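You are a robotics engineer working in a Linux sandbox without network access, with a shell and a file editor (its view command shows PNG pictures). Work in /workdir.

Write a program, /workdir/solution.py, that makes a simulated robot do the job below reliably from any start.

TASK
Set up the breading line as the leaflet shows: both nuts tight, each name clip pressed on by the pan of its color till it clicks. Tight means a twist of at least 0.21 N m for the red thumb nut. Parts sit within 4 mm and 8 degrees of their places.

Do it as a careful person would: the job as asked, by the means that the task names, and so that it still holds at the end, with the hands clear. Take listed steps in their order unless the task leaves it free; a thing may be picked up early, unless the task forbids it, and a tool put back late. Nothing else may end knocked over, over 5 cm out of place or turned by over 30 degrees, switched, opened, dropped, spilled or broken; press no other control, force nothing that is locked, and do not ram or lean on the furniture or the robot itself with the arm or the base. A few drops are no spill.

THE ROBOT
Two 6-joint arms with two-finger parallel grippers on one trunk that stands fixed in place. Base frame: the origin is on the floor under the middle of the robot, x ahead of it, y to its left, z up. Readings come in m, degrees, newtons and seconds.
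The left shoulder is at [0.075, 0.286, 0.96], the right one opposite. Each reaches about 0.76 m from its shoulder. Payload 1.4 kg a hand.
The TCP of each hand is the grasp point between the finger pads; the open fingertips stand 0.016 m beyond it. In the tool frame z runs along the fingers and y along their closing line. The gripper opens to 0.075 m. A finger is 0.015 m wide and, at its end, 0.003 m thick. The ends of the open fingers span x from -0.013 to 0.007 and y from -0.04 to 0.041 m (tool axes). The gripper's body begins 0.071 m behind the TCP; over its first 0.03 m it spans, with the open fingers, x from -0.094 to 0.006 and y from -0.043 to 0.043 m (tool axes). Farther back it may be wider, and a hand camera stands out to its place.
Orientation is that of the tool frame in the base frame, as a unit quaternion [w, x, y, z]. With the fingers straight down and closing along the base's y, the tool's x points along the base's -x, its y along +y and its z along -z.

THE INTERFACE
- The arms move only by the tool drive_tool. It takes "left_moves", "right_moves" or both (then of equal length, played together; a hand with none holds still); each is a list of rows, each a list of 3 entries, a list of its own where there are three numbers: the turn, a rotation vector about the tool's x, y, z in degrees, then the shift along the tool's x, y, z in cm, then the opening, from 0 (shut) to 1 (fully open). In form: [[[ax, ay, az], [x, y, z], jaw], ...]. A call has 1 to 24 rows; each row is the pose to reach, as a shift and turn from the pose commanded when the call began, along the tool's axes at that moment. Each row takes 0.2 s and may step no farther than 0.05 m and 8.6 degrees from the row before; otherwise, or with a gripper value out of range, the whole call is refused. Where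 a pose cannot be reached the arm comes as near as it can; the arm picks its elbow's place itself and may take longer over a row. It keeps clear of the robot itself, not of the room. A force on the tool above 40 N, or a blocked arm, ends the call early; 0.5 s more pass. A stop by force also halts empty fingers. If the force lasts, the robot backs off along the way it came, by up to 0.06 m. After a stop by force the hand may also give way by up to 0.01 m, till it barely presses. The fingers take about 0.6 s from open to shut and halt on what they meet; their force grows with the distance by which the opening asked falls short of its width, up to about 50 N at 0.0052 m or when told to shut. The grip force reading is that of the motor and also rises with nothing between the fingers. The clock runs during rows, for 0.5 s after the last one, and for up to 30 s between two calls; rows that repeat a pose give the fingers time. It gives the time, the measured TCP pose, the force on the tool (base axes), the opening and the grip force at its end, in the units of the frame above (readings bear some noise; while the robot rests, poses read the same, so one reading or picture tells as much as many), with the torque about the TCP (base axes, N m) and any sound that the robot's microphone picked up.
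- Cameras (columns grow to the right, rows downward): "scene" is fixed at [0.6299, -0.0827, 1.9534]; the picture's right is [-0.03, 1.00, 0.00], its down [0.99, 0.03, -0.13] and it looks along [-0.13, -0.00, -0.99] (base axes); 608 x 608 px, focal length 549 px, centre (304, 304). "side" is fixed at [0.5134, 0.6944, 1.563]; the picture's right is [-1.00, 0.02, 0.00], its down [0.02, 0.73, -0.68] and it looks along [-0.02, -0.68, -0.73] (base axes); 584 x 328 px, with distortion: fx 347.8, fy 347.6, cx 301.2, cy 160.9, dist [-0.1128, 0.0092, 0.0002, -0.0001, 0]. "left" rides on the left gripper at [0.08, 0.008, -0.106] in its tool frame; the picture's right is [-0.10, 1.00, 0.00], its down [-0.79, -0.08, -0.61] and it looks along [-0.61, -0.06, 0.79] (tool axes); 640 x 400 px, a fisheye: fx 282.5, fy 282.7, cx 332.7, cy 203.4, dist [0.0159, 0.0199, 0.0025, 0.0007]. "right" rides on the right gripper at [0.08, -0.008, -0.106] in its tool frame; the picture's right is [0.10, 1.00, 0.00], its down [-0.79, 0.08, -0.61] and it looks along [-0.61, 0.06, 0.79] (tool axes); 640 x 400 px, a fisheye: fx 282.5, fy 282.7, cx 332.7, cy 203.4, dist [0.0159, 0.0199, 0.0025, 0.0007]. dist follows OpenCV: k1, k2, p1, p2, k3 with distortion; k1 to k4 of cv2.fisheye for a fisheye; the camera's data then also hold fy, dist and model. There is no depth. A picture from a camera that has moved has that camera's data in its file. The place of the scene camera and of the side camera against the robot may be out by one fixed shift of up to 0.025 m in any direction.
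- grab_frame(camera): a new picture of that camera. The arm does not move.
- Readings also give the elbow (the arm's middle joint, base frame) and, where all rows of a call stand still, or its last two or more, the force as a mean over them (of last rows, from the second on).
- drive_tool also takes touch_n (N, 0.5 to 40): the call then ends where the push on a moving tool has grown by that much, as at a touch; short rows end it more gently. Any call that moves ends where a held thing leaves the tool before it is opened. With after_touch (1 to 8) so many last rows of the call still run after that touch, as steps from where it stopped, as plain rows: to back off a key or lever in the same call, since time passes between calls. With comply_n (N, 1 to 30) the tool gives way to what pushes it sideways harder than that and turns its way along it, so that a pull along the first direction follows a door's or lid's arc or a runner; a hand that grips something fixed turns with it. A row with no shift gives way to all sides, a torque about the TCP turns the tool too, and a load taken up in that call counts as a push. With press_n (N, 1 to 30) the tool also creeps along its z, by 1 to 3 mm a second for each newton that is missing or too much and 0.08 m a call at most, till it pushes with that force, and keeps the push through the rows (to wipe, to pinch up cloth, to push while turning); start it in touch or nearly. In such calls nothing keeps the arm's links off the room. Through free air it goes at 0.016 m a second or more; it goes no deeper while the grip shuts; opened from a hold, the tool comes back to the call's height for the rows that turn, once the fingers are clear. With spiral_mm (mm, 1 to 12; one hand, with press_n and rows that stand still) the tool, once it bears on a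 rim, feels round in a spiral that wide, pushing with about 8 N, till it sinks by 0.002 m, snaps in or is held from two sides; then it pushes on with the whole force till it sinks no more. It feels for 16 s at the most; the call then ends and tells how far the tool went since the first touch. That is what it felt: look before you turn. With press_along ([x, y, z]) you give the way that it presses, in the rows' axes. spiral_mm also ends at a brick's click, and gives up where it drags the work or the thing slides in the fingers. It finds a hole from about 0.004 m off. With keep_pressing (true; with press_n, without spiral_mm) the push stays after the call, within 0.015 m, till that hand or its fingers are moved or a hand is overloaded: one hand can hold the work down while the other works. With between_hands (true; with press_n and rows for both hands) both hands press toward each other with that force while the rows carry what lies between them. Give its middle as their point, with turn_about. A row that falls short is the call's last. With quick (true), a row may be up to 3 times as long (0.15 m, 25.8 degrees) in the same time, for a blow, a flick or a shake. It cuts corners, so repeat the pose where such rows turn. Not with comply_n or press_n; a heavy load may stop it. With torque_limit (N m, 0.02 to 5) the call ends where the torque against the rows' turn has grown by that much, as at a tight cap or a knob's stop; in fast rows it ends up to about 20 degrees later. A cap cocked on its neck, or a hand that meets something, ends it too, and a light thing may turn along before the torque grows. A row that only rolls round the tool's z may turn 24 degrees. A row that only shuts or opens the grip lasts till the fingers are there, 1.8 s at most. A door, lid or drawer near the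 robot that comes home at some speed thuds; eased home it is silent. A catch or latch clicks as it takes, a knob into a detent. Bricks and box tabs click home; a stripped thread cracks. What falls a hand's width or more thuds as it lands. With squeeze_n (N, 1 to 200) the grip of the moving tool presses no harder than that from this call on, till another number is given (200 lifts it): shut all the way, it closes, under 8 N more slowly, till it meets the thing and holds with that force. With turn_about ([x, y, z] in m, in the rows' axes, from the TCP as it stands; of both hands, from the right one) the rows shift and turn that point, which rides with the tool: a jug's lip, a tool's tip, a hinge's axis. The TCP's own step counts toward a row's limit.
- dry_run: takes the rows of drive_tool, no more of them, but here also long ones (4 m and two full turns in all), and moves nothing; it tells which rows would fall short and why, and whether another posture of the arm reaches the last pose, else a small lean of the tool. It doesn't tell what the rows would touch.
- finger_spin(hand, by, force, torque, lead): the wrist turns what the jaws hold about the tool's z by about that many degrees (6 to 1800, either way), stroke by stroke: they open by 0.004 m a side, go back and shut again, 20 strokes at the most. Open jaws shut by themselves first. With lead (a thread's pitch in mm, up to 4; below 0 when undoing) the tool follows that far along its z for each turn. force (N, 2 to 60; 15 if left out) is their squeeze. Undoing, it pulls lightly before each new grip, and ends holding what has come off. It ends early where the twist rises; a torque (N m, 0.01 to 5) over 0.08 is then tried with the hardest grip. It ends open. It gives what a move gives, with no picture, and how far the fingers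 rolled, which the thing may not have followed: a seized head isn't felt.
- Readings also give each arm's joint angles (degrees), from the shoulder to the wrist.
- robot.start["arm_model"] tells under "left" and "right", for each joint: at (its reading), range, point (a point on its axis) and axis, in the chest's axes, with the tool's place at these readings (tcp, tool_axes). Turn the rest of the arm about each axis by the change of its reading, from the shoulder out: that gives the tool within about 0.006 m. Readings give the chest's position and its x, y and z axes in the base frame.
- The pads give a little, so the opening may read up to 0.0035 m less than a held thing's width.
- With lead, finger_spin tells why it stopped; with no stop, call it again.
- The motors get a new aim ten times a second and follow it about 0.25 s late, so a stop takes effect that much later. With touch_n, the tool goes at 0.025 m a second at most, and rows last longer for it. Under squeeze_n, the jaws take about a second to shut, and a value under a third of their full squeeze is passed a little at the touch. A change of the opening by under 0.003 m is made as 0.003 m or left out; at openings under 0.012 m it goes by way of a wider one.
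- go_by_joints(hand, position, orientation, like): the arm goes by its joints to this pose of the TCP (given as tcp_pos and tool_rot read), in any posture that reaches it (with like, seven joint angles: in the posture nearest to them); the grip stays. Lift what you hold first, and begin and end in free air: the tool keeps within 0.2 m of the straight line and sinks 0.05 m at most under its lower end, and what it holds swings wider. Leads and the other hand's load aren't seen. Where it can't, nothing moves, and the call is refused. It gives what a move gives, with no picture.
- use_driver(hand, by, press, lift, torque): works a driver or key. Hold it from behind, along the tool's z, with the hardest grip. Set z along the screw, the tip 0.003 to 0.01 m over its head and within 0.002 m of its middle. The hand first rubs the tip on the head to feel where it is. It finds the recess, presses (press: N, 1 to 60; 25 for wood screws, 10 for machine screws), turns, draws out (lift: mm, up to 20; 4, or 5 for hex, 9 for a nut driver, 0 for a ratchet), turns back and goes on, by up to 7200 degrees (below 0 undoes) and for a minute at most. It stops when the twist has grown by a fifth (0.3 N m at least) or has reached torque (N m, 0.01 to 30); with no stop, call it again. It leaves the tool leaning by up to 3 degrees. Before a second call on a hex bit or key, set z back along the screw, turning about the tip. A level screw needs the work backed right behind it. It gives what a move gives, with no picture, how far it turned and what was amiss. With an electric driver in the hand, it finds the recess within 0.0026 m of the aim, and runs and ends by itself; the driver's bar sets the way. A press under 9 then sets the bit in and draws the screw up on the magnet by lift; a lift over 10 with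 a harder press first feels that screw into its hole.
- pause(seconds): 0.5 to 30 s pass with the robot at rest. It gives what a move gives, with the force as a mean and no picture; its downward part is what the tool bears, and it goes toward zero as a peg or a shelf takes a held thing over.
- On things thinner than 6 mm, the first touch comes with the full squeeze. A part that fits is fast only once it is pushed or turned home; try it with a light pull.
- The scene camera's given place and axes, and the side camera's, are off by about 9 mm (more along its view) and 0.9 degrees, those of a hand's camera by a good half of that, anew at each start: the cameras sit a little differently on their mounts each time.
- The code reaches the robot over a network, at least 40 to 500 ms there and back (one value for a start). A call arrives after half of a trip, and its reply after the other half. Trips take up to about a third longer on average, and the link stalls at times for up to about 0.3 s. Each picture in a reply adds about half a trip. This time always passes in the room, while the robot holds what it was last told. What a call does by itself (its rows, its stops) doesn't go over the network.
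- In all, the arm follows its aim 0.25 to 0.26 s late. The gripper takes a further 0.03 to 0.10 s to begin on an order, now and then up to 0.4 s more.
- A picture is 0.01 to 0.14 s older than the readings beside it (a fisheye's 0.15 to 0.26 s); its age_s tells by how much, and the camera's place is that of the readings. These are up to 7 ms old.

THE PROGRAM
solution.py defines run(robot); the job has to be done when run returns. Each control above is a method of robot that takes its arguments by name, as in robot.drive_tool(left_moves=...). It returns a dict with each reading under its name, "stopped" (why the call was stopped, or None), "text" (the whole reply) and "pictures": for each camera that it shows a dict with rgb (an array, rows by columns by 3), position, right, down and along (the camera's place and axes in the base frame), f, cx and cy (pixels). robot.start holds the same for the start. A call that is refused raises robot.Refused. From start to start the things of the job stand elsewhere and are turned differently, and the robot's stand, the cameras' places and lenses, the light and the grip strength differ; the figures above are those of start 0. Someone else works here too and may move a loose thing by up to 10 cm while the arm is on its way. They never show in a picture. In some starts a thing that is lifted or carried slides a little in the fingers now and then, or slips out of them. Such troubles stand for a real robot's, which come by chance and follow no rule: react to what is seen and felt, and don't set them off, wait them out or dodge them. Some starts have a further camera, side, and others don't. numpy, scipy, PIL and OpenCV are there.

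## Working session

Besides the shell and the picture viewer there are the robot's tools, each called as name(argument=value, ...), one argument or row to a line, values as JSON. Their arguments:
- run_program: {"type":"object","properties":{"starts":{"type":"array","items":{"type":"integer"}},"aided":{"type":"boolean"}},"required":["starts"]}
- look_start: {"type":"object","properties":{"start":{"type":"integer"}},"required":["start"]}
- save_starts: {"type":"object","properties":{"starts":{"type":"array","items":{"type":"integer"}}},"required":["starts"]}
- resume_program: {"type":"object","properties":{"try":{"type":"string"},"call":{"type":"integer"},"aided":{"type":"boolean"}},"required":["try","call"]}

Start 0 reads:
time_s: 0.0
left_tcp_pos: [0.2657, 0.0698, 0.9722]
left_tool_rot: [0.004, 0.008, 1.0, 0.003]
left_ft_force: [-0.4, -0.6, 0.8]
left_torque: [0.03, -0.04, 0.0]
left_opening: 0.0749
left_grasp_force: 0.1
left_joint angles: [43.0, 14.7, 0.0, 89.6, 75.5, 90.5, 42.2]
left_elbow: [0.124, 0.2409, 1.2151]
right_tcp_pos: [0.2937, -0.1576, 1.0039]
right_tool_rot: [-0.004, -0.003, 1.0, 0.005]
right_ft_force: [-0.4, -0.3, -0.5]
right_torque: [0.01, 0.03, 0.0]
right_opening: 0.0749
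right_grasp_force: 0.0
right_joint angles: [26.8, 9.1, 0.0, 89.4, 81.6, 89.3, 26.4]
right_elbow: [0.1151, -0.272, 1.2209]
chest position: [0.0001, -0.0002, 0.9599]
chest axes: [[1.0, -0.0004, 0.0], [0.0004, 1.0, 0.0], [0.0, 0.0, 1.0]]
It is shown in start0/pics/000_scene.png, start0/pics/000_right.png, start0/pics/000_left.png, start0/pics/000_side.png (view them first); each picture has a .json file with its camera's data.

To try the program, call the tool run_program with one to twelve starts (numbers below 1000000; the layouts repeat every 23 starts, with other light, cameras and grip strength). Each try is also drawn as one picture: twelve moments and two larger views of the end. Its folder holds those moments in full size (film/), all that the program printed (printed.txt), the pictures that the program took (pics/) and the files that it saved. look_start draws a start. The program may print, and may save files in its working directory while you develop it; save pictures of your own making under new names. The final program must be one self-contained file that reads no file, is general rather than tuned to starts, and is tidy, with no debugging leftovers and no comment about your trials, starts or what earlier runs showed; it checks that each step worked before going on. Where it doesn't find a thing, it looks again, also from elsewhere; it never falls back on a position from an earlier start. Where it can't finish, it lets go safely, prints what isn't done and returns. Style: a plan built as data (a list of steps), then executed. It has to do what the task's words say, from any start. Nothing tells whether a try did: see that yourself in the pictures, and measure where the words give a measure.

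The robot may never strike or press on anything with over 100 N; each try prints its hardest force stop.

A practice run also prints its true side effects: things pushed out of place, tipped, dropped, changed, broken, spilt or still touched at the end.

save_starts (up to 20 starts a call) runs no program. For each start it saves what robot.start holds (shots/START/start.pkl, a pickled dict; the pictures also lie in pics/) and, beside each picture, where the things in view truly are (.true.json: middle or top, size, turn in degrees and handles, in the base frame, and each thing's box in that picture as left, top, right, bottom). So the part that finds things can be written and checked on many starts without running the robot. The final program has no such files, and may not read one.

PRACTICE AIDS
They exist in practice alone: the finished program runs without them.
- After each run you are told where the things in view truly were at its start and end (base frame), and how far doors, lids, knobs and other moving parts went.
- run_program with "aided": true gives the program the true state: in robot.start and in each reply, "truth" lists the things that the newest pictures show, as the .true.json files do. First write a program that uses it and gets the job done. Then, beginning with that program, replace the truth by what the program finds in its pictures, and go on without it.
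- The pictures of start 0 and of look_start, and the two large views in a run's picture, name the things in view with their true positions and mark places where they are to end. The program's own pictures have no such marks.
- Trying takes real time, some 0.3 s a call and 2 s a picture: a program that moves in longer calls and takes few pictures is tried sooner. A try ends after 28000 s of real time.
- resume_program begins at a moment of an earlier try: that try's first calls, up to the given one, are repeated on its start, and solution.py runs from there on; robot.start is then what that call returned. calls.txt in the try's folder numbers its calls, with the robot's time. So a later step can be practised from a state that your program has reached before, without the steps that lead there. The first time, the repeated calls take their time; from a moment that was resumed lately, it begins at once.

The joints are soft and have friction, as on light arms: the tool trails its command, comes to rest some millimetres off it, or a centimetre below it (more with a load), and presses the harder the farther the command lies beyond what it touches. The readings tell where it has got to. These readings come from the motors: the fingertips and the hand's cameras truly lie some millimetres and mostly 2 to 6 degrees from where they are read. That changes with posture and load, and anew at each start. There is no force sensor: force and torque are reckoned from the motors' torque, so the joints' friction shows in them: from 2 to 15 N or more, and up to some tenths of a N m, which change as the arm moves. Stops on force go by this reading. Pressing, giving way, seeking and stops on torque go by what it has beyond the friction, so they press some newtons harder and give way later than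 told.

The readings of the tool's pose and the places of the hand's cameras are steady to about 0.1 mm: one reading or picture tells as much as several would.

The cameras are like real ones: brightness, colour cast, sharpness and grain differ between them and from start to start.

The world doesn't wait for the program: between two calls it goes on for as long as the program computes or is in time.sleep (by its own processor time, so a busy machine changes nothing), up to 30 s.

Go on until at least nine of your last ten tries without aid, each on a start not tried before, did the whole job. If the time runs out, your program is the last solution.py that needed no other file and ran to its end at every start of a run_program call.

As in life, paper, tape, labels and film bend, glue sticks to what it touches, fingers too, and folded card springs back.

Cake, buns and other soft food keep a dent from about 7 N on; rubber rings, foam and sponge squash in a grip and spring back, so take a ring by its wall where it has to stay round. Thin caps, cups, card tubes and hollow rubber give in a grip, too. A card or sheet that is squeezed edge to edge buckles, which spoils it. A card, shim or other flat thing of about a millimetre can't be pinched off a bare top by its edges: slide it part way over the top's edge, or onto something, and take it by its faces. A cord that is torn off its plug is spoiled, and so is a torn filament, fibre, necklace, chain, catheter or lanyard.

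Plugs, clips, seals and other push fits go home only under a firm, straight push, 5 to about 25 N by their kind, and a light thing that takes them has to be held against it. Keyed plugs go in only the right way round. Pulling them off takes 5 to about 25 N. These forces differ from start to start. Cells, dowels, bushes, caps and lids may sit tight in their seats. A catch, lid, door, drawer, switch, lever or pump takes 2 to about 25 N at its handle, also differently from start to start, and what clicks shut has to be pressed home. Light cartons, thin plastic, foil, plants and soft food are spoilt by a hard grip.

```bash
cd /workdir; ls -laR . | head -60; for f in start0/pics/*.json; do echo $f; cat $f; echo; done; nproc; free -g; python3 -V; python3 -c "import cv2, scipy, numpy; print(cv2.__version__, scipy.__version__, numpy.__version__)"
```

```text
.:
total 16
drwxr-xr-x  4 agent agent 4096 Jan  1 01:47 .
drwxr-xr-x 22 root  root  4096 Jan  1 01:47 ..
drwxr-xr-x  2 agent agent 4096 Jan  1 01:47 pics
drwxr-xr-x  3 agent agent 4096 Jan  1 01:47 start0

./pics:
total 8
drwxr-xr-x 2 agent agent 4096 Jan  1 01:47 .
drwxr-xr-x 4 agent agent 4096 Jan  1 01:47 ..

./start0:
total 12
drwxr-xr-x 3 agent agent 4096 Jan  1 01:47 .
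drwxr-xr-x 4 agent agent 4096 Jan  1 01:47 ..
drwxr-xr-x 2 agent agent 4096 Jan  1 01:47 pics

./start0/pics:
total 1484
drwxr-xr-x 2 agent agent   4096 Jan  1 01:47 .
drwxr-xr-x 3 agent agent   4096 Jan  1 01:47 ..
-rw-r--r-- 1 agent agent    272 Jan  1  1970 000_left.json
-rw-r--r-- 1 agent agent 312187 Jan  1  1970 000_left.png
-rw-r--r-- 1 agent agent    274 Jan  1  1970 000_right.json
-rw-r--r-- 1 agent agent 340951 Jan  1  1970 000_right.png
-rw-r--r-- 1 agent agent    199 Jan  1  1970 000_scene.json
-rw-r--r-- 1 agent agent 525517 Jan  1  1970 000_scene.png
-rw-r--r-- 1 agent agent    275 Jan  1  1970 000_side.json
-rw-r--r-- 1 agent agent 305352 Jan  1  1970 000_side.png
start0/pics/000_left.json
{"position": [0.1851, 0.0777, 1.0789], "right": [0.112, 0.9937, 0.0062], "down": [0.7806, -0.0918, 0.6183], "along": [0.6149, -0.0644, -0.786], "f": 282.5, "cx": 332.7, "cy": 203.4, "fy": 282.7, "dist": [0.0159, 0.0199, 0.0025, 0.0007], "model": "fisheye", "age_s": 0.208}
start0/pics/000_right.json
{"position": [0.2154, -0.1678, 1.1106], "right": [-0.1055, 0.9944, 0.0117], "down": [0.7911, 0.0768, 0.6069], "along": [0.6026, 0.0732, -0.7947], "f": 282.5, "cx": 332.7, "cy": 203.4, "fy": 282.7, "dist": [0.0159, 0.0199, 0.0025, 0.0007], "model": "fisheye", "age_s": 0.209}
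start0/pics/000_scene.json
{"position": [0.6299, -0.0827, 1.9534], "right": [-0.0275, 0.9996, 0.0], "down": [0.9914, 0.0273, -0.1277], "along": [-0.1277, -0.0035, -0.9918], "f": 548.8, "cx": 304.0, "cy": 304.0, "age_s": 0.089}
start0/pics/000_side.json
{"position": [0.5134, 0.6944, 1.563], "right": [-0.9997, 0.024, 0.0], "down": [0.0175, 0.7303, -0.6829], "along": [-0.0164, -0.6827, -0.7305], "f": 347.8, "cx": 301.2, "cy": 160.9, "fy": 347.6, "dist": [-0.1128, 0.0092, 0.0002, -0.0001, 0], "model": "radial", "age_s": 0.119}
2
               total        used        free      shared  buff/cache   available
Mem:               3           0           3           0           0           3
Swap:              0           0           0
Python 3.13.15
4.12.0 1.16.1 2.3.5
```

View /workdir/start0/pics/000_scene.png

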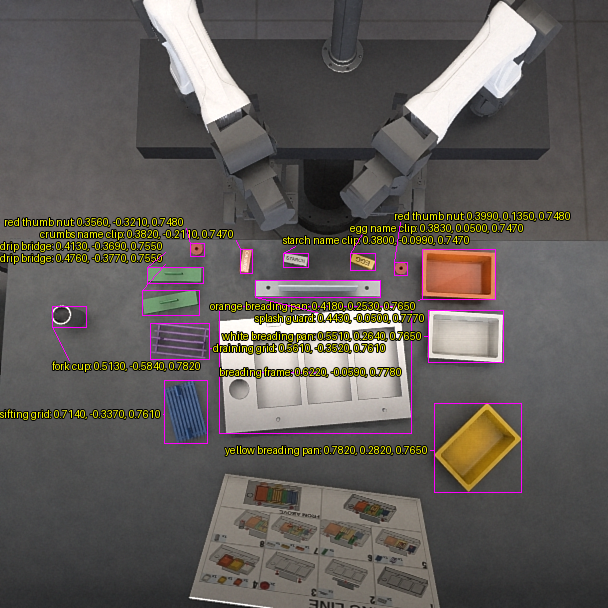

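View /workdir/start0/pics/000_right.png

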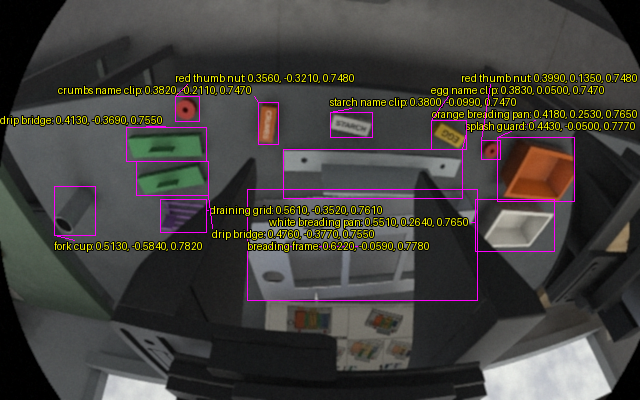

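View /workdir/start0/pics/000_left.png

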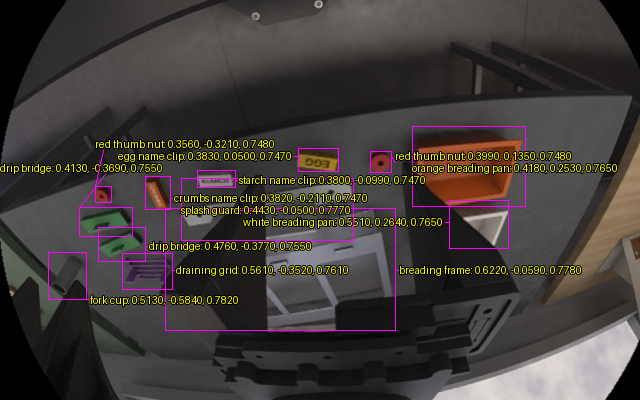

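View /workdir/start0/pics/000_side.png

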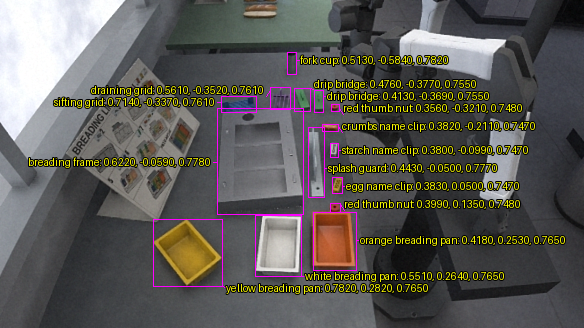

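save_starts(
  starts=[0,1,2,3,4,5,6,7,8,9,10,11,12,13,14,15,16,17,18,19],
)

```text
shots/0: start.pkl, pics/000_scene.true.json, pics/000_right.true.json, pics/000_left.true.json, pics/000_side.true.json
shots/1: start.pkl, pics/000_scene.true.json, pics/000_right.true.json, pics/000_left.true.json, pics/000_side.true.json
shots/2: start.pkl, pics/000_scene.true.json, pics/000_right.true.json, pics/000_left.true.json, pics/000_side.true.json
shots/3: start.pkl, pics/000_scene.true.json, pics/000_right.true.json, pics/000_left.true.json, pics/000_side.true.json
shots/4: start.pkl, pics/000_scene.true.json, pics/000_right.true.json, pics/000_left.true.json, pics/000_side.true.json
shots/5: start.pkl, pics/000_scene.true.json, pics/000_right.true.json, pics/000_left.true.json, pics/000_side.true.json
shots/6: start.pkl, pics/000_scene.true.json, pics/000_right.true.json, pics/000_left.true.json, pics/000_side.true.json
shots/7: start.pkl, pics/000_scene.true.json, pics/000_right.true.json, pics/000_left.true.json, pics/000_side.true.json
shots/8: start.pkl, pics/000_scene.true.json, pics/000_right.true.json, pics/000_left.true.json, pics/000_side.true.json
shots/9: start.pkl, pics/000_scene.true.json, pics/000_right.true.json, pics/000_left.true.json, pics/000_side.true.json
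shots/10: start.pkl, pics/000_scene.true.json, pics/000_right.true.json, pics/000_left.true.json, pics/000_side.true.json
shots/11: start.pkl, pics/000_scene.true.json, pics/000_right.true.json, pics/000_left.true.json, pics/000_side.true.json
shots/12: start.pkl, pics/000_scene.true.json, pics/000_right.true.json, pics/000_left.true.json, pics/000_side.true.json
shots/13: start.pkl, pics/000_scene.true.json, pics/000_right.true.json, pics/000_left.true.json, pics/000_side.true.json
shots/14: start.pkl, pics/000_scene.true.json, pics/000_right.true.json, pics/000_left.true.json, pics/000_side.true.json
shots/15: start.pkl, pics/000_scene.true.json, pics/000_right.true.json, pics/000_left.true.json, pics/000_side.true.json
shots/16: start.pkl, pics/000_scene.true.json, pics/000_right.true.json, pics/000_left.true.json, pics/000_side.true.json
shots/17: start.pkl, pics/000_scene.true.json, pics/000_right.true.json, pics/000_left.true.json, pics/000_side.true.json
shots/18: start.pkl, pics/000_scene.true.json, pics/000_right.true.json, pics/000_left.true.json, pics/000_side.true.json
shots/19: start.pkl, pics/000_scene.true.json, pics/000_right.true.json, pics/000_left.true.json, pics/000_side.true.json
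```

save_starts(
  starts=[20,21,22,23,24,25,26,27,28,29,30,31,32,33,34,35,36,37,38,39],
)

```text
shots/20: start.pkl, pics/000_scene.true.json, pics/000_right.true.json, pics/000_left.true.json, pics/000_side.true.json
shots/21: start.pkl, pics/000_scene.true.json, pics/000_right.true.json, pics/000_left.true.json, pics/000_side.true.json
shots/22: start.pkl, pics/000_scene.true.json, pics/000_right.true.json, pics/000_left.true.json, pics/000_side.true.json
shots/23: start.pkl, pics/000_scene.true.json, pics/000_right.true.json, pics/000_left.true.json, pics/000_side.true.json
shots/24: start.pkl, pics/000_scene.true.json, pics/000_right.true.json, pics/000_left.true.json, pics/000_side.true.json
shots/25: start.pkl, pics/000_scene.true.json, pics/000_right.true.json, pics/000_left.true.json, pics/000_side.true.json
shots/26: start.pkl, pics/000_scene.true.json, pics/000_right.true.json, pics/000_left.true.json, pics/000_side.true.json
shots/27: start.pkl, pics/000_scene.true.json, pics/000_right.true.json, pics/000_left.true.json, pics/000_side.true.json
shots/28: start.pkl, pics/000_scene.true.json, pics/000_right.true.json, pics/000_left.true.json, pics/000_side.true.json
shots/29: start.pkl, pics/000_scene.true.json, pics/000_right.true.json, pics/000_left.true.json, pics/000_side.true.json
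shots/30: start.pkl, pics/000_scene.true.json, pics/000_right.true.json, pics/000_left.true.json, pics/000_side.true.json
shots/31: start.pkl, pics/000_scene.true.json, pics/000_right.true.json, pics/000_left.true.json, pics/000_side.true.json
shots/32: start.pkl, pics/000_scene.true.json, pics/000_right.true.json, pics/000_left.true.json, pics/000_side.true.json
shots/33: start.pkl, pics/000_scene.true.json, pics/000_right.true.json, pics/000_left.true.json, pics/000_side.true.json
shots/34: start.pkl, pics/000_scene.true.json, pics/000_right.true.json, pics/000_left.true.json, pics/000_side.true.json
shots/35: start.pkl, pics/000_scene.true.json, pics/000_right.true.json, pics/000_left.true.json, pics/000_side.true.json
shots/36: start.pkl, pics/000_scene.true.json, pics/000_right.true.json, pics/000_left.true.json, pics/000_side.true.json
shots/37: start.pkl, pics/000_scene.true.json, pics/000_right.true.json, pics/000_left.true.json, pics/000_side.true.json
shots/38: start.pkl, pics/000_scene.true.json, pics/000_right.true.json, pics/000_left.true.json, pics/000_side.true.json
shots/39: start.pkl, pics/000_scene.true.json, pics/000_right.true.json, pics/000_left.true.json, pics/000_side.true.json
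```

```bash
cd /workdir; ls -R shots/0; cat shots/0/pics/000_scene.true.json; echo; python3 -c "
import pickle
d=pickle.load(open('shots/0/start.pkl','rb'))
for k,v in d.items():
    if k=='pictures':
        for c,p in v.items(): print(c,{a:(b.shape if a=='rgb' else b) for a,b in p.items()})
    else: print(k,repr(v))
"; pip list 2>/dev/null; which gcc g++ cc
```

```text
shots/0:
pics
start.pkl

shots/0/pics:
000_left.json
000_left.png
000_left.true.json
000_right.json
000_right.png
000_right.true.json
000_scene.json
000_scene.png
000_scene.true.json
000_side.json
000_side.png
000_side.true.json
{"time_s": 0.0, "things": [{"name": "breading frame", "centre": [0.622, -0.059, 0.778], "size": [0.385, 0.233, 0.076], "yaw": -85.0, "tilt": 0, "foot_top_z": [0.74, 0.816], "box": [219, 306, 411, 433]}, {"name": "white breading pan", "centre": [0.551, 0.264, 0.765], "size": [0.101, 0.156, 0.05], "yaw": -4.0, "tilt": 0, "foot_top_z": [0.74, 0.79], "box": [428, 310, 503, 362]}, {"name": "yellow breading pan", "centre": [0.782, 0.282, 0.765], "size": [0.101, 0.156, 0.05], "yaw": -137.0, "tilt": 0, "foot_top_z": [0.74, 0.79], "box": [434, 403, 521, 492]}, {"name": "orange breading pan", "centre": [0.418, 0.253, 0.765], "size": [0.101, 0.156, 0.05], "yaw": -3.0, "tilt": 0, "foot_top_z": [0.74, 0.79], "box": [422, 249, 495, 299]}, {"name": "sifting grid", "centre": [0.714, -0.337, 0.761], "size": [0.067, 0.12, 0.042], "yaw": -74.0, "tilt": 0, "foot_top_z": [0.74, 0.782], "box": [164, 380, 207, 443]}, {"name": "draining grid", "centre": [0.561, -0.352, 0.761], "size": [0.067, 0.12, 0.042], "yaw": -6.0, "tilt": 0, "foot_top_z": [0.74, 0.782], "box": [150, 323, 209, 359]}, {"name": "drip bridge", "centre": [0.476, -0.377, 0.755], "size": [0.033, 0.12, 0.03], "yaw": -169.0, "tilt": 0, "foot_top_z":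 [0.74, 0.77], "box": [142, 290, 199, 315]}, {"name": "drip bridge", "centre": [0.413, -0.369, 0.755], "size": [0.033, 0.12, 0.03], "yaw": 0.0, "tilt": 0, "foot_top_z": [0.74, 0.77], "box": [147, 267, 203, 283]}, {"name": "fork cup", "centre": [0.513, -0.584, 0.782], "size": [0.039, 0.039, 0.085], "yaw": -74.0, "tilt": 0, "foot_top_z": [0.74, 0.825], "box": [52, 306, 86, 327]}, {"name": "splash guard", "centre": [0.443, -0.05, 0.777], "size": [0.28, 0.035, 0.075], "yaw": -90.0, "tilt": 0, "foot_top_z": [0.74, 0.815], "box": [255, 280, 380, 297]}, {"name": "starch name clip", "centre": [0.38, -0.099, 0.747], "size": [0.052, 0.02, 0.014], "yaw": 79.0, "tilt": 0, "foot_top_z": [0.74, 0.754], "box": [283, 253, 308, 267]}, {"name": "egg name clip", "centre": [0.383, 0.05, 0.747], "size": [0.052, 0.02, 0.014], "yaw": -111.0, "tilt": 0, "foot_top_z": [0.74, 0.754], "box": [350, 253, 375, 270]}, {"name": "crumbs name clip", "centre": [0.382, -0.211, 0.747], "size": [0.052, 0.02, 0.014], "yaw": -8.0, "tilt": 0, "foot_top_z": [0.74, 0.754], "box": [240, 249, 252, 273]}, {"name": "red thumb nut", "centre": [0.399, 0.135, 0.748], "size": [0.028, 0.028, 0.016], "yaw": 85.0, "tilt": 0, "foot_top_z": [0.74, 0.756], "box": [394, 262, 407, 275]}, {"name": "red thumb nut", "centre": [0.356, -0.321, 0.748], "size": [0.028, 0.028, 0.016], "yaw": 155.0, "tilt": 0, "foot_top_z": [0.74, 0.756], "box": [190, 243, 204, 256]}]}
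stopped None
text 'time_s: 0.0\nleft_tcp_pos: [0.2657, 0.0698, 0.9722]\nleft_tool_rot: [0.004, 0.008, 1.0, 0.003]\nleft_ft_force: [-0.4, -0.6, 0.8]\nleft_torque: [0.03, -0.04, 0.0]\nleft_opening: 0.0749\nleft_grasp_force: 0.1\nleft_joint angles: [43.0, 14.7, 0.0, 89.6, 75.5, 90.5, 42.2]\nleft_elbow: [0.124, 0.2409, 1.2151]\nright_tcp_pos: [0.2937, -0.1576, 1.0039]\nright_tool_rot: [-0.004, -0.003, 1.0, 0.005]\nright_ft_force: [-0.4, -0.3, -0.5]\nright_torque: [0.01, 0.03, 0.0]\nright_opening: 0.0749\nright_grasp_force: 0.0\nright_joint angles: [26.8, 9.1, 0.0, 89.4, 81.6, 89.3, 26.4]\nright_elbow: [0.1151, -0.272, 1.2209]\nchest position: [0.0001, -0.0002, 0.9599]\nchest axes: [[1.0, -0.0004, 0.0], [0.0004, 1.0, 0.0], [0.0, 0.0, 1.0]]'
time_s 0.0
left_tcp_pos [0.2657, 0.0698, 0.9722]
left_tool_rot [0.004, 0.008, 1.0, 0.003]
left_ft_force [-0.4, -0.6, 0.8]
left_torque [0.03, -0.04, 0.0]
left_opening 0.0749
left_grasp_force 0.1
left_joint angles [43.0, 14.7, 0.0, 89.6, 75.5, 90.5, 42.2]
left_elbow [0.124, 0.2409, 1.2151]
right_tcp_pos [0.2937, -0.1576, 1.0039]
right_tool_rot [-0.004, -0.003, 1.0, 0.005]
right_ft_force [-0.4, -0.3, -0.5]
right_torque [0.01, 0.03, 0.0]
right_opening 0.0749
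right_grasp_force 0.0
right_joint angles [26.8, 9.1, 0.0, 89.4, 81.6, 89.3, 26.4]
right_elbow [0.1151, -0.272, 1.2209]
chest position [0.0001, -0.0002, 0.9599]
chest axes [[1.0, -0.0004, 0.0], [0.0004, 1.0, 0.0], [0.0, 0.0, 1.0]]
scene {'position': array([ 0.6299, -0.0827,  1.9534]), 'right': array([-0.0275,  0.9996,  0.    ]), 'down': array([ 0.9914,  0.0273, -0.1277]), 'along': array([-0.1277, -0.0035, -0.9918]), 'f': 548.8, 'cx': 304.0, 'cy': 304.0, 'age_s': 0.089, 'rgb': (608, 608, 3)}
right {'position': array([ 0.2154, -0.1678,  1.1106]), 'right': array([-0.1055,  0.9944,  0.0117]), 'down': array([0.7911, 0.0768, 0.6069]), 'along': array([ 0.6026,  0.0732, -0.7947]), 'f': 282.5, 'cx': 332.7, 'cy': 203.4, 'fy': 282.7, 'dist': array([0.0159, 0.0199, 0.0025, 0.0007]), 'model': 'fisheye', 'age_s': 0.209, 'rgb': (400, 640, 3)}
left {'position': array([0.1851, 0.0777, 1.0789]), 'right': array([0.112 , 0.9937, 0.0062]), 'down': array([ 0.7806, -0.0918,  0.6183]), 'along': array([ 0.6149, -0.0644, -0.786 ]), 'f': 282.5, 'cx': 332.7, 'cy': 203.4, 'fy': 282.7, 'dist': array([0.0159, 0.0199, 0.0025, 0.0007]), 'model': 'fisheye', 'age_s': 0.208, 'rgb': (400, 640, 3)}
side {'position': array([0.5134, 0.6944, 1.563 ]), 'right': array([-0.9997,  0.024 ,  0.    ]), 'down': array([ 0.0175,  0.7303, -0.6829]), 'along': array([-0.0164, -0.6827, -0.7305]), 'f': 347.8, 'cx': 301.2, 'cy': 160.9, 'fy': 347.6, 'dist': array([-1.128e-01,  9.200e-03,  2.000e-04, -1.000e-04,  0.000e+00]), 'model': 'radial', 'age_s': 0.119, 'rgb': (328, 584, 3)}
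arm_model {'left': {'at': [43.03, 14.71, 0.0, 89.59, 75.53, 90.55, 42.2], 'range': [[-148.0, 173.0], [-88.0, 118.0], [0.0, 0.0], [2.0, 175.0], [-88.0, 88.0], [2.0, 178.0], [-118.0, 118.0]], 'point': [[0.06, 0.3, -0.0409], [0.0746, 0.2863, 0.0], [0.0746, 0.2863, 0.0], [0.1236, 0.2406, 0.2553], [0.308, 0.0685, 0.253], [0.337, 0.0414, 0.1791], [0.3084, 0.0685, 0.1437]], 'axis': [[0.0, 0.0, -1.0], [0.6824, 0.731, 0.0], [0.0, 0.0, 0.0], [0.6824, 0.731, 0.0], [0.6824, 0.731, 0.0], [0.7309, -0.6824, 0.003], [-0.0087, -0.005, 1.0]], 'slides': [False, False, False, False, False, False, False], 'tcp': [0.2656, 0.0698, 0.0123], 'tool_axes': [[-0.9999, 0.0146, -0.0086], [0.0146, 0.9999, 0.0051], [0.0087, 0.005, -1.0]]}, 'right': {'at': [26.82, 9.06, 0.0, 89.42, 81.63, 89.28, 26.36], 'range': [[-148.0, 173.0], [-88.0, 118.0], [0.0, 0.0], [2.0, 175.0], [-88.0, 88.0], [2.0, 178.0], [-118.0, 118.0]], 'point': [[0.06, -0.3, -0.0409], [0.0778, -0.291, 0.0], [0.0778, -0.291, 0.0], [0.1149, -0.2722, 0.2607], [0.3391, -0.1589, 0.2839], [0.3742, -0.1411, 0.2098], [0.3387, -0.1586, 0.1746]], 'axis': [[0.0, 0.0, 1.0], [-0.4512, 0.8924, 0.0], [0.0, 0.0, 0.0], [-0.4512, 0.8924, 0.0], [-0.4512, 0.8924, 0.0], [-0.8924, -0.4512, 0.002], [-0.0075, 0.0103, -0.9999]], 'slides': [False, False, False, False, False, False, False], 'tcp': [0.2937, -0.1576, 0.044], 'tool_axes': [[-0.9999, -0.0081, 0.0074], [-0.008, 0.9999, 0.0104], [-0.0075, 0.0103, -0.9999]]}}which: no gcc in (/usr/local/sbin:/usr/local/bin:/usr/sbin:/usr/bin:/sbin:/bin)
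which: no g++ in (/usr/local/sbin:/usr/local/bin:/usr/sbin:/usr/bin:/sbin:/bin)
which: no cc in (/usr/local/sbin:/usr/local/bin:/usr/sbin:/usr/bin:/sbin:/bin)
```

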